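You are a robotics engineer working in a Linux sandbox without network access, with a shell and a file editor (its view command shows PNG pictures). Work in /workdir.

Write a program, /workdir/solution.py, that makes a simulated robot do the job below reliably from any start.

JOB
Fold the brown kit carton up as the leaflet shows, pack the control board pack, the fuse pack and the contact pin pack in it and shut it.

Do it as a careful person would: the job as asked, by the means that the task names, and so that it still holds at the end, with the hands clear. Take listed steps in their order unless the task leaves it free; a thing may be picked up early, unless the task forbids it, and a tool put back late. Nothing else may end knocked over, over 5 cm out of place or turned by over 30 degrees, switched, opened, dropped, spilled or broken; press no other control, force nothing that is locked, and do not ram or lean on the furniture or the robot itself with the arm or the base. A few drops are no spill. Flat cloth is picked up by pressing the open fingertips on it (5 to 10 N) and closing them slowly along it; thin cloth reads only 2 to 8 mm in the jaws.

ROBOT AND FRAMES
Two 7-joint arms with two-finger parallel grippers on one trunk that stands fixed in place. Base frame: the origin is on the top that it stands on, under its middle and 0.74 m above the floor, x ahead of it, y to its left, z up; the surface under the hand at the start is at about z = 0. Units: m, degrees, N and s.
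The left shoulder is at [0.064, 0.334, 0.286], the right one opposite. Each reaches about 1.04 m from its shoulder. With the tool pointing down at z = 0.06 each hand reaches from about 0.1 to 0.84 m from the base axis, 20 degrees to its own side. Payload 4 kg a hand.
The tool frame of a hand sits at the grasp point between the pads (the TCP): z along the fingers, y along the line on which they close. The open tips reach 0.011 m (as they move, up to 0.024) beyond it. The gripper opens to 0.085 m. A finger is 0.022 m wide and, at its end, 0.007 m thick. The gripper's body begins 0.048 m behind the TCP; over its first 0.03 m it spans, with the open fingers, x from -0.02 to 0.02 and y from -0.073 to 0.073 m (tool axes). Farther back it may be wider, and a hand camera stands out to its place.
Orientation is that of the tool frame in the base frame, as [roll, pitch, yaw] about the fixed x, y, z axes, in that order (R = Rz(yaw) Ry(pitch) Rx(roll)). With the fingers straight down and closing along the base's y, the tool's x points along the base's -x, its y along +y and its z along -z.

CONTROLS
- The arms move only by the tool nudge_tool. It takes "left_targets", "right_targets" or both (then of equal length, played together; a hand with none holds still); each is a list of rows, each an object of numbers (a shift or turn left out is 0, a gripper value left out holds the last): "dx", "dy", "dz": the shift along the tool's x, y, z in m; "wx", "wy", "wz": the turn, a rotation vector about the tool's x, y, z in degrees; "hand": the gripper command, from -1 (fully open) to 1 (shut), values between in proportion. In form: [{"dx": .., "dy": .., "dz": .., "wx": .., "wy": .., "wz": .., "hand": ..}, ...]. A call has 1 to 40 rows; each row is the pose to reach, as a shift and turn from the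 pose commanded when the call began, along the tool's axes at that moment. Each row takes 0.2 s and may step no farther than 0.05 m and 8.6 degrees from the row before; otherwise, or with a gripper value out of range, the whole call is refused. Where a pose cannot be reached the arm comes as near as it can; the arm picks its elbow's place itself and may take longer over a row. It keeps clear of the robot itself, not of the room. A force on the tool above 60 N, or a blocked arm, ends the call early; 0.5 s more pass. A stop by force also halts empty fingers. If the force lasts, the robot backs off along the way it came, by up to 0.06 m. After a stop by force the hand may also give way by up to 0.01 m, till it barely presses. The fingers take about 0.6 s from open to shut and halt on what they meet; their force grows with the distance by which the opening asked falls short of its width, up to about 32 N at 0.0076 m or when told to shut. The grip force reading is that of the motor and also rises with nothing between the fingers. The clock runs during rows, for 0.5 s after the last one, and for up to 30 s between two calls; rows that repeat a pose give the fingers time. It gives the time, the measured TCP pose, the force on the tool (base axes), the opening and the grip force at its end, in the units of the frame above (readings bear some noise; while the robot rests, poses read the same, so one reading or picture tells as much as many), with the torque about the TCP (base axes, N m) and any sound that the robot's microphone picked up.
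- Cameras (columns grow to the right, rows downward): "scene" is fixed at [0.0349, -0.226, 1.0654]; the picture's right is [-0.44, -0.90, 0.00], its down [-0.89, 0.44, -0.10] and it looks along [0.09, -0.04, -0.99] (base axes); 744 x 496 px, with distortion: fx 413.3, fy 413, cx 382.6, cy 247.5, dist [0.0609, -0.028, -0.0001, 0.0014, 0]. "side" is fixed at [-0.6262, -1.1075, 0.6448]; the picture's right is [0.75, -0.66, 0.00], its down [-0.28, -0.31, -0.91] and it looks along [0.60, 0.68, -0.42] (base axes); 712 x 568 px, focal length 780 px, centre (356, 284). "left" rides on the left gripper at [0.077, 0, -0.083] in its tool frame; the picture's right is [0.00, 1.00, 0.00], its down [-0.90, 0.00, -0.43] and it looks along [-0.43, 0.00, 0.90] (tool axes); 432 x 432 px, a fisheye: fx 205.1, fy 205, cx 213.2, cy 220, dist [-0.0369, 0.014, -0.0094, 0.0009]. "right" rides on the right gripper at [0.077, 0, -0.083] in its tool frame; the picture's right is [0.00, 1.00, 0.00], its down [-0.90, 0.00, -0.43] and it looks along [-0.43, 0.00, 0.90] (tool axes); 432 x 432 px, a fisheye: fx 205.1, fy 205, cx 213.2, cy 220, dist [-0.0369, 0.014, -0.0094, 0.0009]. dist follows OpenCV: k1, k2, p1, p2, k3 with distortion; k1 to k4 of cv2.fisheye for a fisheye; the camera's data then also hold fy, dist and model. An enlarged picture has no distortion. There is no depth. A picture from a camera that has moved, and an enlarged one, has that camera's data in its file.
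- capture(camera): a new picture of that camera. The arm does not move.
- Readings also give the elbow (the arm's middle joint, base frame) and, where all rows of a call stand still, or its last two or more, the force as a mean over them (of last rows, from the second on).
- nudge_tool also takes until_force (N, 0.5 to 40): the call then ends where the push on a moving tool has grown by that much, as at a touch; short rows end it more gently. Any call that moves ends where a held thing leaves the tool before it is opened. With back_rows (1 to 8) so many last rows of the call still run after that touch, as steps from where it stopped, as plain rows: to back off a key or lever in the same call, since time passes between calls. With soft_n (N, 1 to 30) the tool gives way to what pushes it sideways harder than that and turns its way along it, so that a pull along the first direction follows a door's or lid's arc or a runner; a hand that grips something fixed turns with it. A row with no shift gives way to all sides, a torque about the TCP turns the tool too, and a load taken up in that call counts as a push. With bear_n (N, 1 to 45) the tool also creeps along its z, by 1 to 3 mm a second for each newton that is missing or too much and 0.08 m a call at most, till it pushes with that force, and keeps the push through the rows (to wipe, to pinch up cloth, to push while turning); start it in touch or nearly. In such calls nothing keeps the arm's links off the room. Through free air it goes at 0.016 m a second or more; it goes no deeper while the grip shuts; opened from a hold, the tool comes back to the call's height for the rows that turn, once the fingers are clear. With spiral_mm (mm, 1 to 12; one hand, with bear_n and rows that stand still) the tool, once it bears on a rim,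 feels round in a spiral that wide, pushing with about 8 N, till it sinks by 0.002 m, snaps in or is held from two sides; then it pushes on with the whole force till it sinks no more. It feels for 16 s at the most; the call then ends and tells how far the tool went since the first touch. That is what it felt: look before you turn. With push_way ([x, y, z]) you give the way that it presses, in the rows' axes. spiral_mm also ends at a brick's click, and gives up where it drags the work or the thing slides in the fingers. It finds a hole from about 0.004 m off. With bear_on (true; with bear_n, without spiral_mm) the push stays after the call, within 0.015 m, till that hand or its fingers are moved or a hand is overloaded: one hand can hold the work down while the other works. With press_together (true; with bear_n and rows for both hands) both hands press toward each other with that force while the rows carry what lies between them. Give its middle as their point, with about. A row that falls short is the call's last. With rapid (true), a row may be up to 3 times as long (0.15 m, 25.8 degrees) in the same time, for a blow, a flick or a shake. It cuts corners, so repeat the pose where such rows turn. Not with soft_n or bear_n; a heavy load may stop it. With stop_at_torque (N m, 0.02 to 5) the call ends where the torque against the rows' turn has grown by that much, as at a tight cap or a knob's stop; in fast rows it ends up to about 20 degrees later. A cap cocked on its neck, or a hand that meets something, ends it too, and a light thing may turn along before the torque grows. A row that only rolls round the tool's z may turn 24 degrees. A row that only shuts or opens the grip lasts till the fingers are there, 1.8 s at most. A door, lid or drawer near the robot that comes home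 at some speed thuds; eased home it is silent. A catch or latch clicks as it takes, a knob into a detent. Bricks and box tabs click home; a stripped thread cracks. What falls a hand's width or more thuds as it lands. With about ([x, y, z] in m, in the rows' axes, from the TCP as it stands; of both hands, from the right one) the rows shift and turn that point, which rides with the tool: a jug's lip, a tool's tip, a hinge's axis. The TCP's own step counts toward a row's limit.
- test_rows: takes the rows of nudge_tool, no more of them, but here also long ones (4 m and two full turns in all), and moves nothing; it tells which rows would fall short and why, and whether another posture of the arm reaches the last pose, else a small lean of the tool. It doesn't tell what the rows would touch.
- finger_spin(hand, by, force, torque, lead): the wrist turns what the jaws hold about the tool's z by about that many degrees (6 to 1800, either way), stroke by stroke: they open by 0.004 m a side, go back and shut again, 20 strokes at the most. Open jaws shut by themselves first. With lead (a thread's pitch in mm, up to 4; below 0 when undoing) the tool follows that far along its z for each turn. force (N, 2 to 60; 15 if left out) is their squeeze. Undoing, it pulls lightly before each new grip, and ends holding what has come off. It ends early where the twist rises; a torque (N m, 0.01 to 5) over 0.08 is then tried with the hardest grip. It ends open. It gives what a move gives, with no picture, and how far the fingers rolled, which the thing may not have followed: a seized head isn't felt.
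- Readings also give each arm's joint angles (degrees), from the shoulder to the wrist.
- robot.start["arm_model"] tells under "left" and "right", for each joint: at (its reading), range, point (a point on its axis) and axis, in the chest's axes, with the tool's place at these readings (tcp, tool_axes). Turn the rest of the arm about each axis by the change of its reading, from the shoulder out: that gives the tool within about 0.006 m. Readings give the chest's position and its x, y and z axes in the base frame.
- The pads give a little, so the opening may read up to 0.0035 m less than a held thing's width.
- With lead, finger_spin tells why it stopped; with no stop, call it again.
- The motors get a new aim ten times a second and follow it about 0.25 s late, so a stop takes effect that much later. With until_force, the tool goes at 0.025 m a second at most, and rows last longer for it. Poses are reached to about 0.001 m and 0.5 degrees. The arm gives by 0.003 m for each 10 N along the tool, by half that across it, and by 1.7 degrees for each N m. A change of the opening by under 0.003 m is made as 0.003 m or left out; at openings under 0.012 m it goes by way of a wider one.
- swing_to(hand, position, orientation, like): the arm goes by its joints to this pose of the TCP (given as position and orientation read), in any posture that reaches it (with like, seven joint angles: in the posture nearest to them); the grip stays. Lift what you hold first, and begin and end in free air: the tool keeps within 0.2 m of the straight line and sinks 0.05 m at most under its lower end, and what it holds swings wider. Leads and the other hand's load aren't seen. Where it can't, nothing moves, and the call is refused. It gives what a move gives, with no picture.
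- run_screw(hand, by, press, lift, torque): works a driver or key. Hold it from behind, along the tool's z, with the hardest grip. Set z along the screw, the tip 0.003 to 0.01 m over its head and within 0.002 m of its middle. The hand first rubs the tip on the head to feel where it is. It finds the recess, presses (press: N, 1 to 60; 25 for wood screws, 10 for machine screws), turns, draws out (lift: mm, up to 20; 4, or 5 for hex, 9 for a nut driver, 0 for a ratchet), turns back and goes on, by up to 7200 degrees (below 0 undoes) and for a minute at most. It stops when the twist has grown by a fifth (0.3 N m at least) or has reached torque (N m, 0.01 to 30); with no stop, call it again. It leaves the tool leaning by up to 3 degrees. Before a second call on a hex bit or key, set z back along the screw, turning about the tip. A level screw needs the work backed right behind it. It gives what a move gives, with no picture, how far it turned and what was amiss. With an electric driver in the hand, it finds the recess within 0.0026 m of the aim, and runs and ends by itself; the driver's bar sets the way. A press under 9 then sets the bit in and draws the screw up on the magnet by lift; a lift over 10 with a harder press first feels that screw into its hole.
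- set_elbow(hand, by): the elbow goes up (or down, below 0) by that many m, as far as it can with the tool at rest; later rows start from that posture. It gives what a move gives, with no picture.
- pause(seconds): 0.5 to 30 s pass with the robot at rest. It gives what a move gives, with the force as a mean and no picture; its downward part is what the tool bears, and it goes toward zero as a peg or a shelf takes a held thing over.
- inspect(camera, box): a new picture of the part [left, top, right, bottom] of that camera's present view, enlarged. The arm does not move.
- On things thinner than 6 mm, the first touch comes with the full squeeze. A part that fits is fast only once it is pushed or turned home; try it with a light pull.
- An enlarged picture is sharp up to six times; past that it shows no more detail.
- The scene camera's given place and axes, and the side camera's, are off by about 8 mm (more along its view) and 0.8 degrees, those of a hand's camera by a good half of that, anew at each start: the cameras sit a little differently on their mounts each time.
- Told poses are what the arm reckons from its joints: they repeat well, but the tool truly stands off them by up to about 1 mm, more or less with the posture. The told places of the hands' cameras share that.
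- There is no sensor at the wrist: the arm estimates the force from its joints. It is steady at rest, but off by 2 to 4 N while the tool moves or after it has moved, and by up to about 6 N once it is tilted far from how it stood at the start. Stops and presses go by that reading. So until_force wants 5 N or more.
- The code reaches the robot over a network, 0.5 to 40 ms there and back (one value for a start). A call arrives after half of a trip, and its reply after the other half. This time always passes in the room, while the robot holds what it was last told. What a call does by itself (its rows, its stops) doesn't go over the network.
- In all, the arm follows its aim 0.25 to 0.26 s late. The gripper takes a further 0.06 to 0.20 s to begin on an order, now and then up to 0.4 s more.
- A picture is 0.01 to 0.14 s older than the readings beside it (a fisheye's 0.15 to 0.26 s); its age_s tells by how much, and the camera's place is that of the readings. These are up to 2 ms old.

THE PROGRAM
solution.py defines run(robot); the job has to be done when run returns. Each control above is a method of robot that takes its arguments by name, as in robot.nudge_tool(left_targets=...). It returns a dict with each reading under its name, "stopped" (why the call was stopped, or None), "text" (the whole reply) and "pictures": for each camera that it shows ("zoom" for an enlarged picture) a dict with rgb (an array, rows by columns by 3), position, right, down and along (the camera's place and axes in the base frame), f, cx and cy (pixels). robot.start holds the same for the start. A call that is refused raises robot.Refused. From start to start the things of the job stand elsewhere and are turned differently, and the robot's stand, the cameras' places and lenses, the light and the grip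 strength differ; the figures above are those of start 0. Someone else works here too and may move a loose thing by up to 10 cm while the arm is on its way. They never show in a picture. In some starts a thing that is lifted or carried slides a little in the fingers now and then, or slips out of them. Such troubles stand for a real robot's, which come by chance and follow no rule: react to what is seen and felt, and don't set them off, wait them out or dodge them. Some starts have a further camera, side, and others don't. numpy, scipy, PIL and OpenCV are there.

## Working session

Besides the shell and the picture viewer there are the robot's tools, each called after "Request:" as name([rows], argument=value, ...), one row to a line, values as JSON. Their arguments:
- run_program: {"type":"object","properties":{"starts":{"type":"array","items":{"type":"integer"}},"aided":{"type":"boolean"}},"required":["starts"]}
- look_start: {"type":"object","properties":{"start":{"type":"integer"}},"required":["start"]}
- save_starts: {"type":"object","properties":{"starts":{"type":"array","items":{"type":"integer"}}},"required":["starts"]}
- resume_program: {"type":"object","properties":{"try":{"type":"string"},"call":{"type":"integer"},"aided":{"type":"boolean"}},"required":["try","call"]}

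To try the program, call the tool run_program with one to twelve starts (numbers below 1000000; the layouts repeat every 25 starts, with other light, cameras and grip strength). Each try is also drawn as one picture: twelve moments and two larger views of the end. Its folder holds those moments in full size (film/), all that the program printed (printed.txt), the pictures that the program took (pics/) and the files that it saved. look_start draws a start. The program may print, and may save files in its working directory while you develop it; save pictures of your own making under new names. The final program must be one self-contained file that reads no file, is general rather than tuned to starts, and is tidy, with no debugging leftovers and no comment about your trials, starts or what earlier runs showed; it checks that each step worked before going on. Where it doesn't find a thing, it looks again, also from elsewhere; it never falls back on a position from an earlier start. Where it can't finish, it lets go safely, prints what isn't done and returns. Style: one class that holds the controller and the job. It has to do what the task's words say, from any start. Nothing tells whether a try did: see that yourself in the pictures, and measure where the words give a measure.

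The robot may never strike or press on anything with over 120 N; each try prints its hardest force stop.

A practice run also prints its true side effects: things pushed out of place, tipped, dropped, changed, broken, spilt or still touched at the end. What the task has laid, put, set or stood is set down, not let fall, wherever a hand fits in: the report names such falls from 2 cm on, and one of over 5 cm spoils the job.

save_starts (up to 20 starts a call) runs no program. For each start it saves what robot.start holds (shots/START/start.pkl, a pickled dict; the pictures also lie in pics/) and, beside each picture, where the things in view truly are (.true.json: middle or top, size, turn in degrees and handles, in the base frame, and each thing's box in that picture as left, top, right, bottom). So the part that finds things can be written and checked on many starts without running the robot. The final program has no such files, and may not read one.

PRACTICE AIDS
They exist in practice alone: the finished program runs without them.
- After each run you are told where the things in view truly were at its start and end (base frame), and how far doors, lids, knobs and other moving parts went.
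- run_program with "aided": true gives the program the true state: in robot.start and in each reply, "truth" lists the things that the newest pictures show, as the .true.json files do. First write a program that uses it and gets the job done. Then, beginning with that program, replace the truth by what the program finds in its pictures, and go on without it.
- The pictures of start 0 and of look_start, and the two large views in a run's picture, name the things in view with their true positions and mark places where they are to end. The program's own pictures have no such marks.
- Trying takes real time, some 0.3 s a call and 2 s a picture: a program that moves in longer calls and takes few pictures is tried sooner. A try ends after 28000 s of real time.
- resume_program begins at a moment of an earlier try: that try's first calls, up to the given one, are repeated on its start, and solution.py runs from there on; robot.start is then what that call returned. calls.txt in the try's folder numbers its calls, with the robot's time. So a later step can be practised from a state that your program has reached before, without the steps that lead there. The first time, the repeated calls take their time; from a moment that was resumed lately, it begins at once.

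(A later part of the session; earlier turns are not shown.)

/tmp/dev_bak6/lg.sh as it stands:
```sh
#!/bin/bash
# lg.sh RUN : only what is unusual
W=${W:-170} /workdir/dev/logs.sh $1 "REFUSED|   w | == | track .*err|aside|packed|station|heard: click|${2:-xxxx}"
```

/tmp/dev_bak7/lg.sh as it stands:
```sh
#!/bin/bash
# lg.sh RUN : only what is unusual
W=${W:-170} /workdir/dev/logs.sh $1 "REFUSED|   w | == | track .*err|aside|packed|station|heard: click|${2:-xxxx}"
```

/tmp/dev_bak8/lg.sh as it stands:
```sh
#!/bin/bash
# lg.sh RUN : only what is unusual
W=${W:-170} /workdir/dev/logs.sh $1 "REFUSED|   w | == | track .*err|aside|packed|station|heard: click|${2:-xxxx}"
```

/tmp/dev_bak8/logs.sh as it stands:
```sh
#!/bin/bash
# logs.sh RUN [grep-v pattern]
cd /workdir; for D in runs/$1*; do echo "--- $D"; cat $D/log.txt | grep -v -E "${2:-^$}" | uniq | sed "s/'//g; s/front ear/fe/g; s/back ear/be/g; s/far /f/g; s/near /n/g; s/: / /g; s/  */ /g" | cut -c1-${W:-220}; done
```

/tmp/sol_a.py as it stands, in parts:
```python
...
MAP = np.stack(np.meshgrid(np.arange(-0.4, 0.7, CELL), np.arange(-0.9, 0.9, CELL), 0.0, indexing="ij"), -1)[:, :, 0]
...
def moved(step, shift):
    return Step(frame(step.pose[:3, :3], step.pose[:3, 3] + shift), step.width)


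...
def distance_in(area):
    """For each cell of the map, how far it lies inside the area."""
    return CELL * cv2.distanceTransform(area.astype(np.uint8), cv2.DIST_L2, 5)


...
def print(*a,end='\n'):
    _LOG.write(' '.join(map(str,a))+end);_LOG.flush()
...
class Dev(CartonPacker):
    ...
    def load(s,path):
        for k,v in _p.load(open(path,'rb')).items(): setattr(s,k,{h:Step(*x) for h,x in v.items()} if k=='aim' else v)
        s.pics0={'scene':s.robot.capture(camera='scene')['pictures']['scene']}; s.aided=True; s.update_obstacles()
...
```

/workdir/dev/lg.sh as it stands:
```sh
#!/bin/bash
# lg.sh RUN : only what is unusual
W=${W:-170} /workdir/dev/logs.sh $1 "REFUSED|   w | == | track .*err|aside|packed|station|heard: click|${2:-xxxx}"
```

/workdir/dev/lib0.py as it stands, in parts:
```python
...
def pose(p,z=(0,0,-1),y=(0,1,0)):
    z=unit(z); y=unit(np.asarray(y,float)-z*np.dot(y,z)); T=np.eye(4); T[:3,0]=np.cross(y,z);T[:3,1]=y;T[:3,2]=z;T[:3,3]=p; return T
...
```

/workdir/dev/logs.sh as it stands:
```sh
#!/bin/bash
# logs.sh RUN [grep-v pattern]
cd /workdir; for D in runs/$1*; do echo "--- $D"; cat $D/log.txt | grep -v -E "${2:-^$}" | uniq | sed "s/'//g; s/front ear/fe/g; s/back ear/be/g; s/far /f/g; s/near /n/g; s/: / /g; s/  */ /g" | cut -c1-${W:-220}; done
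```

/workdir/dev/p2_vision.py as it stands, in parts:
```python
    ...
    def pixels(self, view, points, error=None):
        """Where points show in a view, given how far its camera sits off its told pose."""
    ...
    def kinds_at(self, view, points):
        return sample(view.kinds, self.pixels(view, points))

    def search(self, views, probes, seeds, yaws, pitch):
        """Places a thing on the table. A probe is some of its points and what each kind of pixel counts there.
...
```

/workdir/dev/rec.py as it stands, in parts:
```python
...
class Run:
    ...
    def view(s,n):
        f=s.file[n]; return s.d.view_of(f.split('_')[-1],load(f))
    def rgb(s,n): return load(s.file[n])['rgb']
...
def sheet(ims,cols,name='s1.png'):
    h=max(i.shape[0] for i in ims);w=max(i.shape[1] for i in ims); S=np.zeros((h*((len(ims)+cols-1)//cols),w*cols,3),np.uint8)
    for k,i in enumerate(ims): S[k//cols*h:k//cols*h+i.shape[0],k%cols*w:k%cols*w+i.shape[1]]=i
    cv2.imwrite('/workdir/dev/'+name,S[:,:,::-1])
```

```bash
cd /workdir/dev; for i in 46 59 33 45; do echo "=== $i"; cut -c1-190 ../runs/077_start$i/log.txt | grep -v "REFUSED" | tail -32; done
```

```text
=== 46
#101 t190 c26 aside fuse [ 0.14 -0.63]
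#116 t213 c27  moved16 [ 0.216 -0.08 ] -3 err [0.7 1. ] -0.2  
#130 t227 c30 == far side r 0.1 -0.0 v c0.4 pin -0.06,0.00 0.5 -0.0 u c1.2
#161 t282 c31  track [ 0.233 -0.078] -2 err [ 0.3 -1. ] -0.0 {'far side': (90, 89), 'far front ear': (-25, -24), 'far back ear': (-25, -24)} 
#161 t282 c33 == near side l -0.1 0.0 v c0.7 pin 0.06,-0.04 -0.4 0.4 v c2.3
#190 t335 c34  track [ 0.234 -0.078] -2 err [-0.3 -0.5] -0.0 {'near side': (91, 89), 'near front ear': (-27, -27), 'near back ear': (-26, -27)} 
#190 t335 c36 == far front ear r 0.0 0.0 v c1.0 pin 0.00,0.10 0.0 0.0 v c0.3
#212 t367 c36  track [ 0.234 -0.078] -2 err [ 0.5 -0.1] -0.3 {'far front ear': (85, 84)} 
#212 t367 c38 == far back ear l 0.0 0.0 v c0.3 pin 0.00,-0.10 -0.3 0.0 v c0.9
#234 t398 c38  track [ 0.234 -0.078] -2 err [1.1 0.1] -0.1 {'far back ear': (84, 84)} 
#234 t398 c42 station near front ear [ 0.255 -0.075] 0 
#251 t422 c44 == near front ear l -0.2 0.0 v c1.1 pin 0.00,0.10 0.5 -0.0 u c1.6
#275 t466 c45  moved14 [ 0.261 -0.066] 4 err [ 1.2 -0.4] -0.3 {'near front ear': (85, 91)} 
#276 t468 c46 == near front ear l -0.2 0.0 u c1.3 pin 0.00,0.10 0.5 -0.0 v c1.5
#282 t481 c47  moved6 [ 0.259 -0.071] 4 err [ 0.4 -0.2] -0.3  
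#297 t504 c47  track [ 0.259 -0.071] 4 err [ 0.7 -0.9] -0.1 {'near front ear': (85, 91)} 
#297 t504 c48 == near back ear l -0.2 0.0 u c1.9 pin 0.00,-0.10 -0.3 0.0 v c0.8
#323 t551 c49  track [ 0.259 -0.071] 4 err [0.1 0.4] -0.2 {'near back ear': (84, 83)} 
#324 t551 c50 == inner r 0.0 -0.4 u c1.4 pin 0.00,0.15 0.0 0.0 u c2.1
#352 t590 c50  track [ 0.259 -0.071] 4 err [1.1 0.7] -0.1 {'inner': (-5, 0)} 
#352 t590 c51 == inner r 0.0 -0.4 u c1.3
#371 t618 c51  track [ 0.259 -0.07 ] 4 err [0.6 0.6] -0.3 {'inner': (-4, 0)} 
#371 t618 c52 == inner r -0.0 -0.4 u c1.3
#390 t646 c52  track [ 0.258 -0.07 ] 3 err [1.  0.8] 0.1 {'inner': (-4, 0)} 
#390 t646 c52 == inner r 0.0 -0.4 u c1.3
#409 t674 c53  track [ 0.258 -0.07 ] 3 err [1.1 1. ] -0.1 {'inner': (-4, 0)} 
#409 t674 c53 == inner r -0.0 -0.4 u c1.3
#428 t702 c54  track [ 0.258 -0.07 ] 3 err [0.8 0.8] -0.2 {'inner': (-3, 0)} 
#428 t702 c54 == inner r -0.0 -0.4 u c1.3
#447 t730 c55  track [ 0.257 -0.07 ] 3 err [1.3 0.9] -0.1 {'inner': (-3, 0)} 
Stopped, since the inner does not stay folded. Not done: folding the inner, folding the front, folding the rim, folding the flap, folding the near wing, folding the far wing, folding the bac
#448 t731 c55 END
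=== 59
#46 t95 c18  survey [ 0.247 -0.14 ] 1 err [-0.8 -0.1] -0.0  shots13
#46 t95 c21 station far side [ 0.246 -0.14 ] 1 here
#67 t134 c22 aside fuse [ 0.29 -0.54]
#83 t157 c23 aside pin [ 0.17 -0.57]
#83 t157 c25 == far side r 0.1 0.0 v c0.6 pin -0.06,0.00 0.5 -0.0 u c0.8
#116 t213 c26  track [ 0.246 -0.141] 2 err [-0.8 -1.3] -0.5 {'far side': (92, 89), 'far front ear': (-29, -25), 'far back ear': (-25, -25)} 
#116 t213 c27 == near side l -0.1 -0.0 v c0.5 pin 0.06,0.00 -0.4 0.4 v c2.6
#144 t263 c28  track [ 0.247 -0.14 ] 2 err [-0.4 -0.7] -0.3 {'near side': (89, 88), 'near front ear': (-23, -23), 'near back ear': (-22, -23)} 
#144 t263 c29 == far front ear r 0.0 0.0 v c1.5 pin 0.00,0.10 0.0 0.0 v c0.3
#166 t295 c30  track [ 0.248 -0.141] 2 err [-0.4  0.1] -0.3 {'far front ear': (82, 84)} 
#166 t295 c31 == far back ear l 0.0 0.0 v c0.3 pin 0.00,-0.10 -0.4 0.4 v c1.0
#188 t327 c32  track [ 0.247 -0.141] 2 err [-0.4 -0.2] -0.2 {'far back ear': (85, 84)} 
#188 t327 c37 station near front ear [ 0.27  -0.075] 0 
#210 t366 c38 aside board [0.32 0.42]
#228 t391 c40 == near front ear l -0.2 -0.0 v c1.0 pin 0.00,0.10 0.5 -0.0 u c1.6
#257 t441 c42  track [ 0.269 -0.075] 0 err [-0.3 -0.1] -0.1 {'near front ear': (85, 84)} 
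#257 t441 c43 == near back ear l -0.2 -0.0 u c0.9 pin 0.00,-0.10 -0.3 -0.0 v c0.7
#283 t482 c44  track [ 0.269 -0.075] 1 err [-0.6 -0.3] -0.2 {'near back ear': (82, 83)} 
#284 t482 c45 == inner r -0.0 -0.4 u c1.5 pin 0.00,0.09 -0.0 -0.3 v c1.9
#312 t530 c46  track [ 0.269 -0.075] 0 err [-0.5 -0.3] 0.0 {'inner': (-7, 0)} 
#312 t530 c46 == inner r 0.0 -0.4 u c1.3
#331 t558 c46  track [ 0.269 -0.075] 0 err [-0.6 -0.6] -0.0 {'inner': (-8, 0)} 
#331 t558 c47 == inner r -0.0 -0.4 u c1.3
#350 t586 c47  track [ 0.269 -0.075] -0 err [-0.4 -1.4] 0.1 {'inner': (-7, 0)} 
#350 t586 c48 == inner r -0.0 -0.4 u c1.3
#369 t614 c48  track [ 0.269 -0.075] -0 err [-0.6 -0.8] 0.0 {'inner': (-7, 0)} 
#369 t614 c48 == inner r -0.0 -0.4 u c1.3
#388 t642 c49  track [ 0.269 -0.075] -0 err [ 0.4 -2.7] -0.5 {'inner': (-8, 0)} 
#388 t642 c49 == inner r 0.0 -0.4 u c1.3
#407 t669 c50  track [ 0.269 -0.075] -1 err [-0.8 -0.7] 0.0 {'inner': (-7, 0)} 
Stopped, since the inner does not stay folded. Not done: folding the inner, folding the front, folding the rim, folding the flap, folding the near wing, folding the far wing, folding the bac
#408 t671 c50 END
=== 33
#51 t103 c22  survey [ 0.102 -0.155] 6 err [-0.7 -0.4] 0.2  shots13
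  #57 nudge_tool ['the left wrist leant on something, up to 46 N', 'hardest press of base, trunk or arm so far: 46 N']
  #58 nudge_tool ['the left wrist leant on something, up to 65 N', 'hardest press of base, trunk or arm so far: 63 N', 'stopped in row 1 (left hand): the arm was blocked (hand on something o
  #58 t127 c22 l tip [ 464.9 -122.6  247.2] lag [0. 0. 0.] F [-1. -2. -2.] w 0.0032 SHORT
Stopped, since a hand was stopped on its way. Not done: making room at the leaflet, laying the blank out, folding the far side, folding the near side, folding the far front ear, folding the 
  #59 nudge_tool ['the left wrist leant on something, up to 17 N', 'hardest press of base, trunk or arm so far: 63 N']
#59 t128 c22 END
=== 45
#57 t110 c21  survey [ 0.087 -0.152] -4 err [ 0.4 -0.1] 0.3  shots13
#71 t136 c21 leaflet from [ 0.255 -0.155] 7.1 aim [ 0.365 -0.143] 0.0 seen [ 0.35  -0.145] 0.4 true [ 0.351 -0.145] 0.0 tilt 0
#71 t136 c29 station far side [0.135 0.035] 0 
#98 t188 c30 aside pin [ 0.35 -0.66]
#113 t209 c31  moved33 [ 0.133 -0.013] 1 err [1.  0.3] -0.0  
#127 t223 c32  moved13 [0.134 0.019] 1 err [ 0.9 -0.5] 0.0  
#141 t240 c34 == far side l 0.1 -0.0 v c1.9 pin -0.06,-0.04 0.4 0.4 v c1.5
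#177 t303 c36  track [0.133 0.033] -1 err [0.9 0.3] 0.1 {'far side': (90, 91), 'far front ear': (-33, -32), 'far back ear': (-32, -32)} 
#177 t303 c46 station near side [0.09  0.195] 0 
#195 t343 c47  moved16 [0.089 0.168] 6 err [-0.7  1. ] 0.1  
#211 t360 c48  moved9 [0.088 0.189] 4 err [0.1 0.8] 0.1  
#227 t376 c48  moved5 [0.089 0.197] 2 err [0.  0.6] 0.1  
#227 t376 c49 == near side r -0.1 0.0 v c0.8 pin 0.06,0.04 -0.4 -0.4 v c2.4
#262 t438 c50  track [0.09  0.197] 3 err [0.7 0.1] -0.1 {'near side': (88, 87), 'near front ear': (-19, -18), 'near back ear': (-19, -17)} 
Stopped, since there is no place where both hands reach the carton. Not done: folding the far front ear, folding the far back ear, folding the near front ear, folding the near back ear, fold
#263 t441 c51 END
```

```bash
cd /workdir/dev; grep -h "== inner" ../runs/0{68,69,77}_start*/log.txt | cut -d' ' -f5-9 | sort | uniq -c | sort -rn | head -20; W=200 ./lg.sh 077 "TROUBLE xxx" | awk '/start/{p=1} /start(46|59|33|45)/{p=0} p' | head -120
```

```text
     16 inner l 0.0 0.0 v
     11 inner l -0.0 -0.1 u
     10 inner r -0.0 -0.4 u
      8 inner l 0.0 -0.1 u
      5 inner r 0.0 -0.4 u
      4 inner r 0.0 0.0 v
      4 inner r -0.2 -0.0 v
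      3 inner r 0.0 -0.2 u
      3 inner r 0.0 -0.1 u
      3 inner r -0.2 0.0 v
      2 inner r -0.0 -0.1 u
      2 inner l -0.0 -0.4 u
      1 inner r -0.0 -0.2 u
      1 inner l 0.0 -0.4 u
      1 inner l 0.0 -0.2 u
      1 inner l -0.0 -0.2 u
--- runs/077_start27
#48 t94 c20 survey [ 0.137 -0.155] -6 err [-0.9 -0.2] -0.2 shots13
#61 t120 c20 leaflet from [ 0.334 -0.33 ] -3.9 aim [ 0.41 -0.337] 0.0 seen [ 0.394 -0.336] -0.4 true [ 0.395 -0.334] 0.0 tilt 0
#98 t178 c26 moved27 [ 0.207 -0.102] -8 err [-0.2 0.7] -0.2 
#113 t194 c26 moved12 [ 0.234 -0.09 ] -5 err [ 0.3 -0.2] -0.2 
#128 t210 c27 moved7 [ 0.241 -0.086] -3 err [ 0.3 -0.3] -0.3 
#290 t477 c45 moved31 [ 0.214 -0.04 ] -6 err [-0.3 0.8] -0.2 
#305 t492 c46 moved14 [ 0.204 -0.021] -6 err [-0.5 0.4] -0.2 
#320 t507 c47 moved11 [ 0.2 -0.016] -4 err [-0.5 0.6] -0.3 
#335 t522 c48 moved5 [ 0.197 -0.007] -2 err [0.2 0.5] -0.5 
#391 t606 c51 moved5 [ 0.198 -0.011] -2 err [-0.7 -0.1] -0.1 {inner (46, 43)} 
#480 t742 c58 moved6 [ 0.238 -0.006] -2 err [-0.8 1.3] -0.3 
#597 t910 c67 moved5 [0.198 0.074] 2 err [1.2 3.3] -0.5 
#649 t1017 c79 moved23 [ 0.232 -0.169] 1 err [1.6 0.3] -0.4 
 pack err fuse right [-0.9 0.3] -3.2
 pack err fuse right [-1.2 0.1] -3.1
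 #793 t1231 c93 l tip [ 30.3 -72.3 55.6] lag [ 0.4 -1.7 0. ] F [ 1. -3. 2.] w 0.0 
#806 t1246 c94 moved7 [ 0.232 -0.158] 2 err [-1.7 0. ] -0.6 {back (88, 88), lid (90, 94), flap (91, 85)} 
#820 t1269 c95 leaflet from [ 0.394 -0.336] -0.4 aim [ 0.334 -0.33 ] -3.9 seen [ 0.331 -0.327] -3.2 true [ 0.33 -0.329] -2.0 tilt 0
#821 t1270 c95 END
--- runs/077_start28
#53 t115 c20 survey [0.081 0.158] -11 err [ 0. -0.6] -0.1 shots13
#89 t180 c24 moved38 [ 0.223 -0.018] -7 err [-0.3 -1.1] 0.2 
#250 t437 c42 moved23 [ 0.283 -0.057] 4 err [-0.4 -1.4] -0.4 {nfe (32, 33)} 
#499 t869 c68 moved11 [0.248 0.084] 2 err [ 0.3 -0.4] 0.1 
 #655 t1083 c80 r tip [ 27.8 -71.6 56.2] lag [-0.6 -1. 0.3] F [ 0. -6. 1.] w 0.0 
#670 t1099 c80 END
--- runs/077_start36
#52 t104 c19 survey [ 0.151 -0.158] -3 err [-0.8 0.1] -0.0 shots13
#65 t132 c20 leaflet from [ 0.292 -0.249] -4.1 aim [ 0.41 -0.256] 0.0 seen [ 0.396 -0.256] 0.6 true [ 0.396 -0.255] 0.0 tilt 0
#102 t199 c33 moved11 [ 0.177 -0.056] -4 err [-0. 0.9] -0.1 
#166 t325 c63 moved14 [ 0.207 -0.119] 2 err [ 0.4 -0.5] -0.1 
#180 t337 c64 moved5 [ 0.218 -0.124] 1 err [ 0.1 -0.6] 0.1 
 #301 nudge_tool [stopped in row 23 (right hand) the force on the tool passed its limit at 60 N (the readings are from after the stop); the commanded pose is now the measured one]
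 #301 t527 c77 l tip [-69.8 -84.7 24. ] lag [0. 0. 0.] F [ 1. -2. 1.] w 0.0 SHORT
#301 t527 c77 TROUBLE a hand was stopped on its way
#306 t530 c77 BADVISION moved11 [ 0.24 -0.101] -1 err [-0.9 -0.1] 0.0 {nfe (3, 68)} 
#344 t586 c82 moved18 [ 0.208 -0.027] -1 err [ 0.1 -0.4] 0.2 
#552 t895 c98 moved11 [0.184 0.075] 4 err [0.8 0.1] 0.0 
#664 t1069 c110 moved7 [ 0.223 -0.005] 1 err [-0.5 0.2] 0.1 
 #809 t1285 c121 l tip [ 27.3 -71.7 56.4] lag [ 0.2 -1.3 -0.3] F [ 1. -7. 5.] w 0.0 
#822 t1299 c122 moved6 [0.224 0.006] 2 err [-0.6 -0.1] 0.2 {back (88, 88), lid (89, 94), flap (91, 86), fwing (95, 90)} 
#854 t1346 c124 leaflet from [ 0.396 -0.256] 0.6 aim [ 0.292 -0.249] -4.1 seen [ 0.292 -0.25 ] -2.5 true [ 0.293 -0.25 ] -3.0 tilt 0
#855 t1346 c124 END
--- runs/077_start37
#53 t117 c19 survey [0.135 0.155] 9 err [-1.3 -0.2] 0.3 shots13
#107 t213 c25 moved39 [ 0.239 -0.017] -0 err [-1.2 -1.7] 0.3 
 pack err fuse left [-1.2 -0.4] -2.1
 #653 t1100 c69 r tip [ 28.3 -72. 55.9] lag [-0.1 -1.5 -0. ] F [-1. -2. 4.] w 0.0 
#666 t1115 c69 moved5 [ 0.244 -0.005] -2 err [-1.4 0.4] -0.0 {back (89, 88), lid (89, 94), flap (91, 86), fwing (95, 90)} 
#668 t1116 c69 END
--- runs/077_start43
#66 t130 c21 survey [0.094 0.144] 5 err [-0.2 0.7] -0.0 shots13
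#124 t227 c25 moved37 [ 0.22 -0.021] -3 err [-0.5 -0.2] -0.1 
#279 t471 c49 moved5 [0.221 0.002] -1 err [-0.6 1.1] -0.1 
 #295 nudge_tool [stopped in row 23 (right hand) the arm was blocked; the commanded pose is now the measured one]
 #295 t497 c51 r tip [-78.8 -80.6 32.6] lag [0. 0. 0.] F [ 2. -0. -0.] w 0.0 SHORT
#295 t497 c51 TROUBLE a hand was stopped on its way
#300 t500 c51 BADVISION moved39 [0.239 0.036] -0 err [-0.3 0.1] -0.2 {nfe (4, 26)} 
#498 t822 c64 moved15 [ 0.194 -0.078] -6 err [ 0.6 -0.1] 0.1 
#513 t836 c64 moved6 [ 0.193 -0.076] -3 err [0.9 0.3] 0.1 
#599 t982 c72 moved9 [0.224 0.007] -1 err [0.5 0.1] -0.1 
#692 t1131 c83 low route 0.32 None [0.2 0.75] [ 0.26 -0.01]
 #743 t1198 c84 r tip [ 27.1 -72. 56.5] lag [-0. -1.5 -0.2] F [ 2. -3. 3.] w 0.0 
#756 t1212 c85 moved5 [ 0.224 -0.002] -2 err [0.2 1.1] -0.2 {back (89, 88), lid (89, 94), flap (91, 86)} 
#758 t1213 c85 END
--- runs/077_start44
#51 t103 c20 survey [ 0.051 -0.16 ] 16 err [-0.6 -0.6] -0.1 shots13
#64 t129 c21 leaflet from [ 0.301 -0.183] -11.5 aim [ 0.41 -0.202] 0.0 seen [ 0.394 -0.199] -0.1 true [ 0.394 -0.198] 0.0 tilt 0
#101 t190 c30 moved18 [ 0.17 -0.071] 7 err [-0.3 -1.1] -0.0 
#116 t209 c30 moved5 [ 0.176 -0.047] 3 err [-0.5 -0.8] -0.3 
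#181 t320 c48 moved15 [ 0.206 -0.117] 3 err [-0.3 -0.5] 0.1 
#196 t335 c49 moved6 [ 0.218 -0.122] 2 err [-0.6 -0.8] -0.2 
#342 t565 c66 moved31 [ 0.213 -0.04 ] -3 err [-0.5 -0.1] -0.2 
#356 t578 c67 moved11 [ 0.203 -0.017] -3 err [0. 0.4] -0.1 
#371 t593 c68 moved6 [ 0.198 -0.012] -2 err [ 0.2 -0.1] -0.3 
#596 t937 c92 moved14 [0.185 0.073] 5 err [0.6 1.4] -0.0 
#691 t1096 c105 moved10 [ 0.281 -0.045] 1 err [-0.4 0.2] -0.1 
#732 t1156 c111 low route 0.32 None [-0. -0.6] [ 0.24 -0.03]
#744 t1177 c115 low route 0.32 None [ 0.24 -0.03] [ 0.43 -0.23]
#793 t1253 c122 low route 0.32 None [ 0.35 -0.51] [ 0.32 -0.02]
 #843 t1316 c124 l tip [ 27.8 -71.9 56.3] lag [-0.6 -1.3 0.5] F [-2. -3. 2.] w 0.0 
#856 t1331 c124 moved6 [ 0.281 -0.034] 1 err [-0.7 0.3] -0.3 {back (87, 88), lid (90, 94), flap (91, 86)} 
#875 t1355 c126 moved11 [ 0.22 -0.05] -13 err [0.6 0.4] 0.1 {lid (89, 95), flap (91, 85)} 
#889 t1380 c127 leaflet from [ 0.394 -0.199] -0.1 aim [ 0.301 -0.183] -11.5 seen [ 0.29 -0.182] -11.7 true [ 0.292 -0.182] -12.0 tilt 0
#890 t1381 c127 END
--- runs/077_start47
#54 t99 c18 survey [ 0.07 -0.162] 18 err [ 0.2 -0.1] 0.2 shots13
#68 t130 c19 leaflet from [ 0.304 -0.174] 15.3 aim [ 0.41 -0.149] 0.0 seen [ 0.374 -0.154] 3.4 true [ 0.375 -0.153] 3.0 tilt 0
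#80 t146 c19 leaflet from [ 0.374 -0.154] 3.4 aim [ 0.41 -0.149] 0.0 seen [ 0.395 -0.146] 0.2 true [ 0.394 -0.146] 0.0 tilt 0
#99 t182 c29 moved19 [ 0.167 -0.073] 8 err [0.5 0.3] 0.1 
#113 t200 c30 moved6 [ 0.175 -0.046] 3 err [ 0.3 -0.3] -0.0 
#160 t289 c50 moved13 [ 0.207 -0.117] 2 err [ 0.6 -1. ] -0.0 
#300 t509 c65 moved6 [ 0.238 -0.097] -1 err [-0.4 1.2] 0.2 {nfe (84, 80)} 
#317 t539 c71 moved18 [ 0.207 -0.028] -2 err [ 0.2 -0.1] 0.0 
#331 t552 c72 moved7 [ 0.199 -0.012] -3 err [ 0.6 -0.2] 0.1 
 #519 nudge_tool [stopped in row 3 (right hand) the held thing left the tool; the commanded pose is now the measured one]
#607 t983 c91 moved6 [ 0.223 -0.006] -0 err [0.6 1.1] 0.1 
 pack err fuse right [0.8 0.9] 3.4
 #749 t1196 c102 l tip [ 26.7 -71.7 56.7] lag [-0.3 -1.4 -0.1] F [ 1. -4. 1.] w 0.0 
#762 t1210 c102 moved6 [0.224 0.003] 1 err [-0.7 0.1] -0.0 {back (90, 88), lid (89, 94), flap (91, 86)} 
#780 t1233 c104 moved12 [ 0.144 -0.007] 0 err [ 1.7 -1.6] 0.2 {lid (87, 95), flap (91, 85)} 
#795 t1260 c104 leaflet from [ 0.395 -0.146] 0.2 aim [ 0.304 -0.174] 15.3 seen [ 0.313 -0.168] 13.4 true [ 0.313 -0.169] 13.0 tilt 0
#796 t1261 c104 END
--- runs/077_start49
#51 t91 c21 survey [ 0.267 -0.297] 0 err [-0.5 -0.9] -0.1 shots13
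#107 t189 c29 moved9 [ 0.251 -0.093] 2 err [0.4 0.3] -0.2 
#503 t846 c63 moved6 [0.243 0.004] 0 err [ 0.8 -0.1] 0.1 
 pack err fuse right [-0.5 -1.2] -2.7
 #649 t1061 c69 r tip [ 28.2 -71.3 55.7] lag [-0.1 -0.8 -0.2] F [ 2. -3. -1.] w 0.0 
#662 t1076 c69 moved7 [ 0.245 -0.007] -1 err [ 0.4 -0.2] -0.2 {back (88, 88), lid (88, 94), flap (91, 86)} 
#664 t1077 c69 END
```

```bash
cd /workdir/dev; for i in 28 36 43 46 47 44; do echo "== $i"; grep -B1 -A3 "== near front ear" ../runs/077_start$i/log.txt | cut -c1-210; done; grep -h -A1 "== inner . -*0.0 -0.4" ../runs/0{68,69,77}_start*/log.txt | grep -v "^--" | cut -c1-140 | awk 'NR<=100' | grep -v "(-[0-9], 0)" | grep -B1 -v "=="
```

```text
== 28
#212 t377 c39 station near front ear [ 0.27  -0.075] 0 
#228 t400 c41 == near front ear r -0.4 0.0 v c3.3 pin 0.00,0.10 -0.2 -0.2 v c0.5
#250 t437 c42  moved23 [ 0.283 -0.057] 4 err [-0.4 -1.4] -0.4 {'near front ear': (32, 33)} 
#250 t437 c44 == near front ear r -0.4 0.0 v c2.5
#263 t459 c44  track [ 0.282 -0.059] 4 err [-0.5 -1.6] -0.2 {'near front ear': (84, 82)} 
#263 t459 c45 == near back ear l -0.2 0.0 v c1.1 pin 0.00,-0.10 -0.3 0.0 v c0.6
#285 t490 c46  track [ 0.28  -0.058] 4 err [-0.4 -1.9] -0.0 {'near back ear': (83, 85)} 
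== 36
#261 t463 c73 station near front ear [ 0.24  -0.085] 0 
#284 t501 c76 == near front ear l -0.2 0.0 v c2.1 pin 0.00,0.10 -0.3 0.0 v c0.8
  #301 nudge_tool ['stopped in row 23 (right hand): the force on the tool passed its limit at 60 N (the readings are from after the stop); the commanded pose is now the measured one']
  #301 t527 c77 l tip [-69.8 -84.7  24. ] lag [0. 0. 0.] F [ 1. -2.  1.] w 0.0 SHORT
#301 t527 c77 TROUBLE a hand was stopped on its way
#306 t530 c77 BADVISION moved11 [ 0.24  -0.101] -1 err [-0.9 -0.1] 0.0 {'near front ear': (3, 68)} 
#306 t530 c78 == near front ear l -0.2 -0.0 v c1.9 pin 0.00,0.10 -0.3 0.0 v c0.8
#327 t558 c78  track [ 0.24  -0.101] -1 err [-0.5  1.4] -0.1 {'near front ear': (83, 83)} 
#327 t558 c81 station near back ear [ 0.195 -0.005] 0 
#344 t586 c82  moved18 [ 0.208 -0.027] -1 err [ 0.1 -0.4] 0.2  
== 43
#279 t471 c49  moved5 [0.221 0.002] -1 err [-0.6  1.1] -0.1  
#279 t471 c50 == near front ear r -0.4 -0.0 v c2.8 pin 0.00,0.10 -0.3 -0.0 v c0.7
  #295 nudge_tool ['stopped in row 23 (right hand): the arm was blocked; the commanded pose is now the measured one']
  #295 t497 c51 r tip [-78.8 -80.6  32.6] lag [0. 0. 0.] F [ 2. -0. -0.] w 0.0 SHORT
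#295 t497 c51 TROUBLE a hand was stopped on its way
#300 t500 c51 BADVISION moved39 [0.239 0.036] -0 err [-0.3  0.1] -0.2 {'near front ear': (4, 26)} 
#300 t500 c53 == near front ear r -0.2 0.0 v c1.6 pin 0.00,0.10 -0.3 0.0 v c0.7
#321 t537 c54  track [0.239 0.036] -0 err [-0.6  1. ] -0.2 {'near front ear': (85, 84)} 
#321 t537 c54 == near back ear r 0.0 0.0 v c0.3 pin 0.03,-0.04 -0.4 -0.4 v c1.2
#338 t562 c55  track [0.239 0.036] -0 err [-0.5 -3. ] -0.1  
== 46
#234 t398 c42 station near front ear [ 0.255 -0.075] 0 
#251 t422 c44 == near front ear l -0.2 0.0 v c1.1 pin 0.00,0.10 0.5 -0.0 u c1.6
#275 t466 c45  moved14 [ 0.261 -0.066] 4 err [ 1.2 -0.4] -0.3 {'near front ear': (85, 91)} 
#276 t468 c46 == near front ear l -0.2 0.0 u c1.3 pin 0.00,0.10 0.5 -0.0 v c1.5
#282 t481 c47  moved6 [ 0.259 -0.071] 4 err [ 0.4 -0.2] -0.3  
#297 t504 c47  track [ 0.259 -0.071] 4 err [ 0.7 -0.9] -0.1 {'near front ear': (85, 91)} 
#297 t504 c48 == near back ear l -0.2 0.0 u c1.9 pin 0.00,-0.10 -0.3 0.0 v c0.8
== 47
#255 t430 c61 station near front ear [ 0.24  -0.085] 0 
#277 t472 c65 == near front ear l -0.2 0.0 v c2.3 pin 0.00,0.10 -0.3 0.0 v c0.8
#300 t509 c65  moved6 [ 0.238 -0.097] -1 err [-0.4  1.2] 0.2 {'near front ear': (84, 80)} 
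#300 t509 c70 station near back ear [ 0.195 -0.005] 0 
#317 t539 c71  moved18 [ 0.207 -0.028] -2 err [ 0.2 -0.1] 0.0  
== 44
#279 t465 c60 station near front ear [ 0.24  -0.085] 0 
#301 t501 c62 == near front ear l -0.2 0.0 v c2.3 pin 0.00,0.10 -0.3 0.0 v c0.8
#324 t537 c62  track [ 0.238 -0.089] -1 err [-0.9  1.2] 0.2 {'near front ear': (83, 85)} 
#324 t537 c65 station near back ear [ 0.195 -0.005] 0 
#342 t565 c66  moved31 [ 0.213 -0.04 ] -3 err [-0.5 -0.1] -0.2  
#227 t401 c34 == inner l -0.0 -0.4 u c1.0 pin 0.00,0.15 0.5 0.0 u c1.2
#238 t421 c35 BADVISION moved5 [ 0.238 -0.075] -3 err [ 3.7 -2. ] 0.2  
--
#304 t541 c48 == inner r -0.0 -0.4 u c0.8
  #325 nudge_tool ['stopped in row 21 (right hand): the force on the tool passed its limit at 62 N (the readings are from after the stop); t
#328 t580 c49 == inner r -0.0 -0.4 u c0.8 pin 0.00,0.15 -0.3 -0.0 v c0.8
#332 t583 c49  track [0.222 0.007] -1 err [-0.2  0.4] 0.5 {'inner': (13, 57)} 
#207 t374 c34 == inner l 0.0 -0.4 u c1.0 pin 0.00,0.15 0.5 -0.0 u c1.2
#235 t420 c34  track [ 0.241 -0.072] -2 err [0.7 1.9] -0.2 {'inner': (-4, 1)} 
#258 t496 c37 == inner l -0.0 -0.4 u c0.9 pin 0.00,0.09 0.4 -0.4 v c0.9
#287 t543 c38  track [ 0.236 -0.158] 9 err [-1.5 -1.2] 0.2 {'rim': (6, 29), 'inner': (34, 10)} 
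```

```bash
cd /workdir/dev; cat pv.py; ls ../runs/077_start36; sed -n 288,308p ../runs/077_start36/calls.txt; sed -n 283,302p ../runs/077_start43/calls.txt
```

```text
# pv.py RUN_START n1,n2.. [height] : pictures taken at those calls -> s1.png
import sys,glob,cv2,numpy as np
D='/workdir/runs/'+sys.argv[1]; Hh=int(sys.argv[3]) if len(sys.argv)>3 else 400
calls=[l.split() for l in open(D+'/calls.txt')]; pics=sorted(f for f in glob.glob(D+'/pics/*.png') if not f.split('/')[-1].startswith('000'))
ns=[int(c[0]) for c in calls if c[3] in('capture','inspect')]
ims=[]
for n in sys.argv[2].split(','):
    f=glob.glob(D+'/film/%s*'%n[1:])[0] if n[0]=='f' else pics[ns.index(int(n))]; im=cv2.imread(f); im=cv2.resize(im,None,fx=Hh/im.shape[0],fy=Hh/im.shape[0],interpolation=cv2.INTER_AREA); cv2.putText(im,n,(5,20),0,.6,(0,0,255),2); ims.append(im)
cv2.imwrite('/workdir/dev/s1.png',np.hstack(ims))
calls.txt
film
film.png
log.txt
map.pkl
pics
printed.txt
records.pkl
solution.py
state149.pkl
state210.pkl
state233.pkl
state261.pkl
state327.pkl
state381.pkl
state410.pkl
state430.pkl
state450.pkl
state486.pkl
state534.pkl
state598.pkl
state646.pkl
state691.pkl
state719.pkl
state748.pkl
state773.pkl
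state822.pkl
288 512.0 s swing_to
289 513.0 s pause
290 513.0 s capture
291 514.0 s pause
292 514.0 s capture
293 515.4 s nudge_tool
294 516.9 s nudge_tool
295 517.8 s nudge_tool
296 518.8 s pause
297 518.8 s capture
298 519.8 s pause
299 519.8 s capture
300 521.4 s nudge_tool
301 526.7 s nudge_tool
302 528.5 s nudge_tool
303 529.5 s pause
304 529.5 s capture
305 530.5 s pause
306 530.5 s capture
307 532.4 s swing_to
308 533.8 s swing_to
283 482.6 s pause
284 482.6 s capture
285 483.7 s pause
286 483.7 s capture
287 485.0 s nudge_tool
288 486.5 s nudge_tool
289 487.4 s nudge_tool
290 488.4 s pause
291 488.4 s capture
292 489.5 s pause
293 489.5 s capture
294 491.1 s nudge_tool
295 496.7 s nudge_tool
296 498.5 s nudge_tool
297 499.5 s pause
298 499.5 s capture
299 500.5 s pause
300 500.5 s capture
301 503.2 s swing_to
302 511.9 s swing_to
```

```bash
cd /workdir/dev; python3 pv.py 077_start36 297,299,304,306 432; cp s1.png s2.png; python3 pv.py 077_start43 291,293,298,300 432; python3 -c "
import cv2,numpy as np
cv2.imwrite('s1.png',np.vstack([cv2.imread('s2.png'),cv2.imread('s1.png')]))"
```

```text
(no output)
```

View /workdir/dev/s1.png

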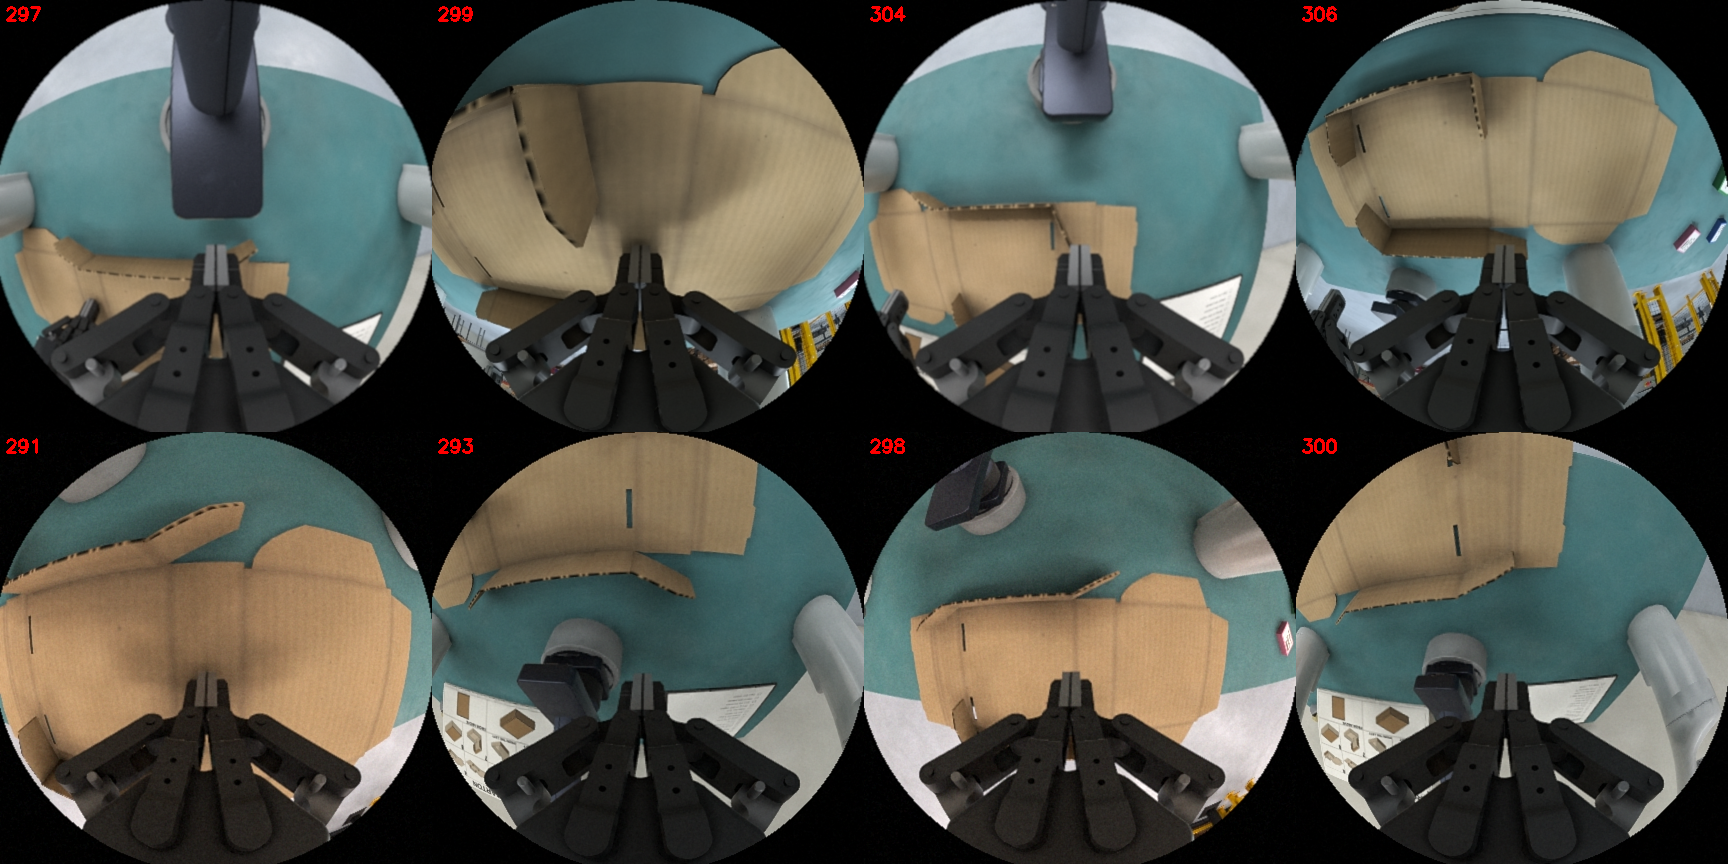

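```bash
cd /workdir/dev; cat > stats.py <<'E'
import glob,re,sys,collections
S=collections.defaultdict(list)
for f in sorted(sum((glob.glob('/workdir/runs/%s_start*/log.txt'%r) for r in sys.argv[1:]),[])):
    L=open(f).read().split('\n'); idx=[k for k,l in enumerate(L) if ' == ' in l]+[len(L)]
    for a,b in zip(idx,idx[1:]):
        m=re.search(r'== (.*?) ([lr]) (\S+) (\S+) ([uv]) ',L[a]); name=m[1]; u,v=float(m[3]),float(m[4])
        if 'near' in name: u=-u
        if 'ear' in name.split()[-1] and 'front' in name: v=-v
        body=L[a+1:b]; res=next((l for l in body if "'%s': ("%name in l and re.search(r' (track|moved\d+) ',l)),None)
        tr=any('TROUBLE' in l for l in body)
        if res is None and not tr and name not in('lid',): continue
        ang=re.search(r"'%s': \((-?\d+), (-?\d+)"%name,res)[2] if res else '?'
        mv=re.search(r'moved(\d+)',res or '')
        key=(re.sub('(near|far) ','',name),'%.1f %.1f %s'%(u+0.0+0,v+0,m[5]))
        S[(key[0],key[1].replace('-0.0','0.0'))].append(ang+('T' if tr else '')+('m'+mv[1] if mv else ''))
for k in sorted(S): print(k[0].ljust(10),k[1].ljust(12),' '.join(S[k]))
E
python3 stats.py 068 069 077
```

```text
back       0.0 -0.3 u   38m6 38m5 38
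back       0.0 0.0 u    35m6 38 36 34m7 32m7 38m6 36m10 38m15 37m13 35 38 36 36 36 38 36
back       0.0 0.1 u    37m9 37m11 38m13
back       0.0 0.3 u    37 38 36 34 38
back ear   0.0 -0.2 v   83 84 83
back ear   0.0 0.0 v    84 85 84 84 84 85 84 83 83 84 84 85 85 84 84 84 84 84 84 85 85 84 84 86 85 84 84 86 84 84
back ear   0.2 0.0 u    84 83 84 84 83 83
back ear   0.2 0.0 v    84 85 84 83 85 85 85 84 84 86 86 85 85 85 84 85 85 84
back ear   0.4 0.0 v    84 84 83
flap       0.0 0.2 u    46 46m6 54
flap       0.0 0.4 u    55 48 0T 52 0 0 51 54 55 1 50 50 50 50 49 53 56 48 49 54 52 54 49
front      0.0 -0.1 u   49 48 49 48 51 50 49 49 48 48 48 49 48 48 49 48 48 48 48 48 49
front      0.0 -0.2 u   50 50 50
front      0.0 -0.4 u   51 50 51
front ear  0.0 -0.2 v   83
front ear  0.0 0.0 v    84 83 84 84 84 82 84 85 83 84 85 85 84 84 84 85 84 83 84 84 85 84 84 83 84 85 85 84 84 84 84 84 83 84 84 84 84 84 84
front ear  0.2 0.0 u    82 91
front ear  0.2 0.0 v    83 85 68Tm11 83 84 84 85 91m14 80m6 85 84
front ear  0.2 0.2 u    86m7 67Tm9 82 66Tm10 82 69Tm15 86m7 84 79m9 84 70Tm10 83 86m8
front ear  0.2 0.2 v    30m35 12Tm24 82 30m37
front ear  0.4 0.0 v    33m23 82 26Tm39
inner      -0.2 0.0 v   67 10 62 67 67 67 68
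inner      0.0 -0.1 u   8 40m6 ?T 48 6 6 34 38 44 33 36 36 37 40 31 43m5 32 42 41 38
inner      0.0 -0.2 u   0 43m6 51 51 49 49
inner      0.0 -0.4 u   42 0 57T 57 1 10 0 0 0 0 0 0 0 0 0 0 0 0
inner      0.0 0.0 v    8 66 64 67 6 6 66 63 66 66 66 66 66 63 64 66 66 68 64 66
lid        -0.2 -0.3 v  -29 -29 -29 -29 -29 -29 94 25m106 28m467 29m111 94 94m7 91m14 -17 -13 -15 94m6 94m7
lid        -0.4 -0.3 v  94 94 93m6 94m7 94m7 93 94m6
lid        0.0 -0.3 v   52Tm31 ?T 46Tm26 47Tm25 41Tm27 ? ?
rim        -0.2 -0.1 v  12T 12T 12T 12T 12T 90 40T 40T 40T 37T 36T 35T 89m5 40T 40T 40T 37T 35T 34T 40T 40T 40T 37T 35T 34T 90 90
rim        0.0 -0.1 v   33 89 81m5 83 88 39T 39T 39T 35T 34T 36T 30 37 88 86 12Tm28 89 90m6 88 91 88 91 88 88 90
side       0.1 0.0 v    90 89 89 90 89 89 89 89 89 91 88 89 89 88 89 90 89 89 88 91 90 87 88 88 89 89 89 89 90 90 90 88 90 88 89 90 88 90 88 88 90 90 90 87 89 87 89 90 89 88 89 87 90 91 89 91 87 89 89 90 89 88 89 89 88
wing       0.1 0.0 v    88 87 87 87 88 88 88 88 88 87 88 88 88 88 89 87 88 86 88 87 88 88 88 86 87 88 88 87 95 96 96 94 97 95 97 95 96 95 96 96 96 96 96 96
```

```bash
cd /workdir/dev; export OMP_NUM_THREADS=1 OPENBLAS_NUM_THREADS=1; python3 - <<'E'
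import pickle,numpy as np
for i in (33,45,47,44,36,27):
    m=pickle.load(open('/workdir/runs/077_start%d/map.pkl'%i,'rb')); print(i,m['wall'],m['leaflet'][:2,3])
E
cat ../runs/077_start33/log.txt | cut -c1-330; tail -12 ../runs/077_start33/calls.txt; ls ../runs/077_start33/film
```

```text
33 (array([1., 0., 0.]), np.float64(0.695)) [ 0.2936875 -0.1894375]
45 (array([1., 0., 0.]), np.float64(0.58)) [ 0.255125 -0.155125]
47 (array([1., 0., 0.]), np.float64(0.6249999999999999)) [ 0.3039375 -0.1741875]
44 (array([1., 0., 0.]), np.float64(0.6249999999999999)) [ 0.3009375 -0.182875 ]
36 (array([1., 0., 0.]), np.float64(0.6249999999999999)) [ 0.2915625 -0.249375 ]
27 (array([1., 0., 0.]), np.float64(0.6249999999999999)) [ 0.3335625 -0.3305   ]
#51 t103 c22  survey [ 0.102 -0.155] 6 err [-0.7 -0.4] 0.2  shots13
  #57 nudge_tool ['the left wrist leant on something, up to 46 N', 'hardest press of base, trunk or arm so far: 46 N']
  #58 nudge_tool ['the left wrist leant on something, up to 65 N', 'hardest press of base, trunk or arm so far: 63 N', 'stopped in row 1 (left hand): the arm was blocked (hand on something outside); the commanded pose is now the measured one']
  #58 t127 c22 l tip [ 464.9 -122.6  247.2] lag [0. 0. 0.] F [-1. -2. -2.] w 0.0032 SHORT
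Stopped, since a hand was stopped on its way. Not done: making room at the leaflet, laying the blank out, folding the far side, folding the near side, folding the far front ear, folding the far back ear, folding the near front ear, folding the near back ear, folding the inner, folding the front, folding the rim, folding the flap
  #59 nudge_tool ['the left wrist leant on something, up to 17 N', 'hardest press of base, trunk or arm so far: 63 N']
#59 t128 c22 END
48 99.0 s capture
49 101.9 s swing_to
50 102.9 s pause
51 103.0 s capture
52 109.4 s swing_to
53 112.2 s swing_to
54 113.6 s nudge_tool
55 116.1 s nudge_tool
56 117.3 s nudge_tool
57 125.8 s nudge_tool
58 126.7 s nudge_tool
59 127.6 s nudge_tool
00_0s.png
01_7s.png
02_16s.png
03_23s.png
04_35s.png
05_50s.png
06_67s.png
07_77s.png
08_85s.png
09_98s.png
10_116s.png
11_128s.png
```

```bash
cd /workdir/dev; export OMP_NUM_THREADS=1 OPENBLAS_NUM_THREADS=1; python3 - <<'E'
from rec import *
D='/workdir/runs/077_start33'
r=Run(D); d=r.d; m=pickle.load(open(D+'/map.pkl','rb')); d.carton,d.camera_errors,d.packs=m['carton'],m['camera_errors'],m['packs']
ims=[]
for c in r.calls:
    v=r.view(c)
    near = np.linalg.norm(MAP[..., :2] - v.pose[:2, 3], axis=-1) < 2.2 * v.pose[2, 3]
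    b=(distance_in(distance_in(near & (d.kinds_at(v, MAP) == TABLE)) < 0.012) < 0.012)
    P=MAP[b]; print(c,v.camera,P[:,:2].min(0),P[:,:2].max(0))
    if P[:,0].max()>.64:
        im=r.rgb(c).copy(); ims.append(im.copy())
        for p in d.pixels(v,P[P[:,0]>.64]): cv2.circle(im,np.clip(p,-99,999).astype(int),1,(255,0,0),-1)
        ims.append(im)
sheet(ims,2)
E
```

```text
5 scene [-0.09 -0.89] [0.63 0.4 ]
7 scene [-0.09 -0.89] [0.63 0.4 ]
11 left [-0.08 -0.65] [0.43 0.32]
15 left [-0.08 -0.59] [0.5 0.4]
18 left [-0.08 -0.54] [0.3  0.16]
21 left [-0.08 -0.64] [ 0.49 -0.03]
28 right [-0.08 -0.62] [0.54 0.32]
31 right [-0.08 -0.59] [0.51 0.26]
35 right [-0.08 -0.54] [0.36 0.17]
38 right [-0.08 -0.65] [ 0.5  -0.03]
45 scene [-0.09 -0.89] [0.63 0.4 ]
48 left [-0.4  -0.62] [0.7 0.9]
51 right [-0.08 -0.9 ] [0.63 0.39]
```

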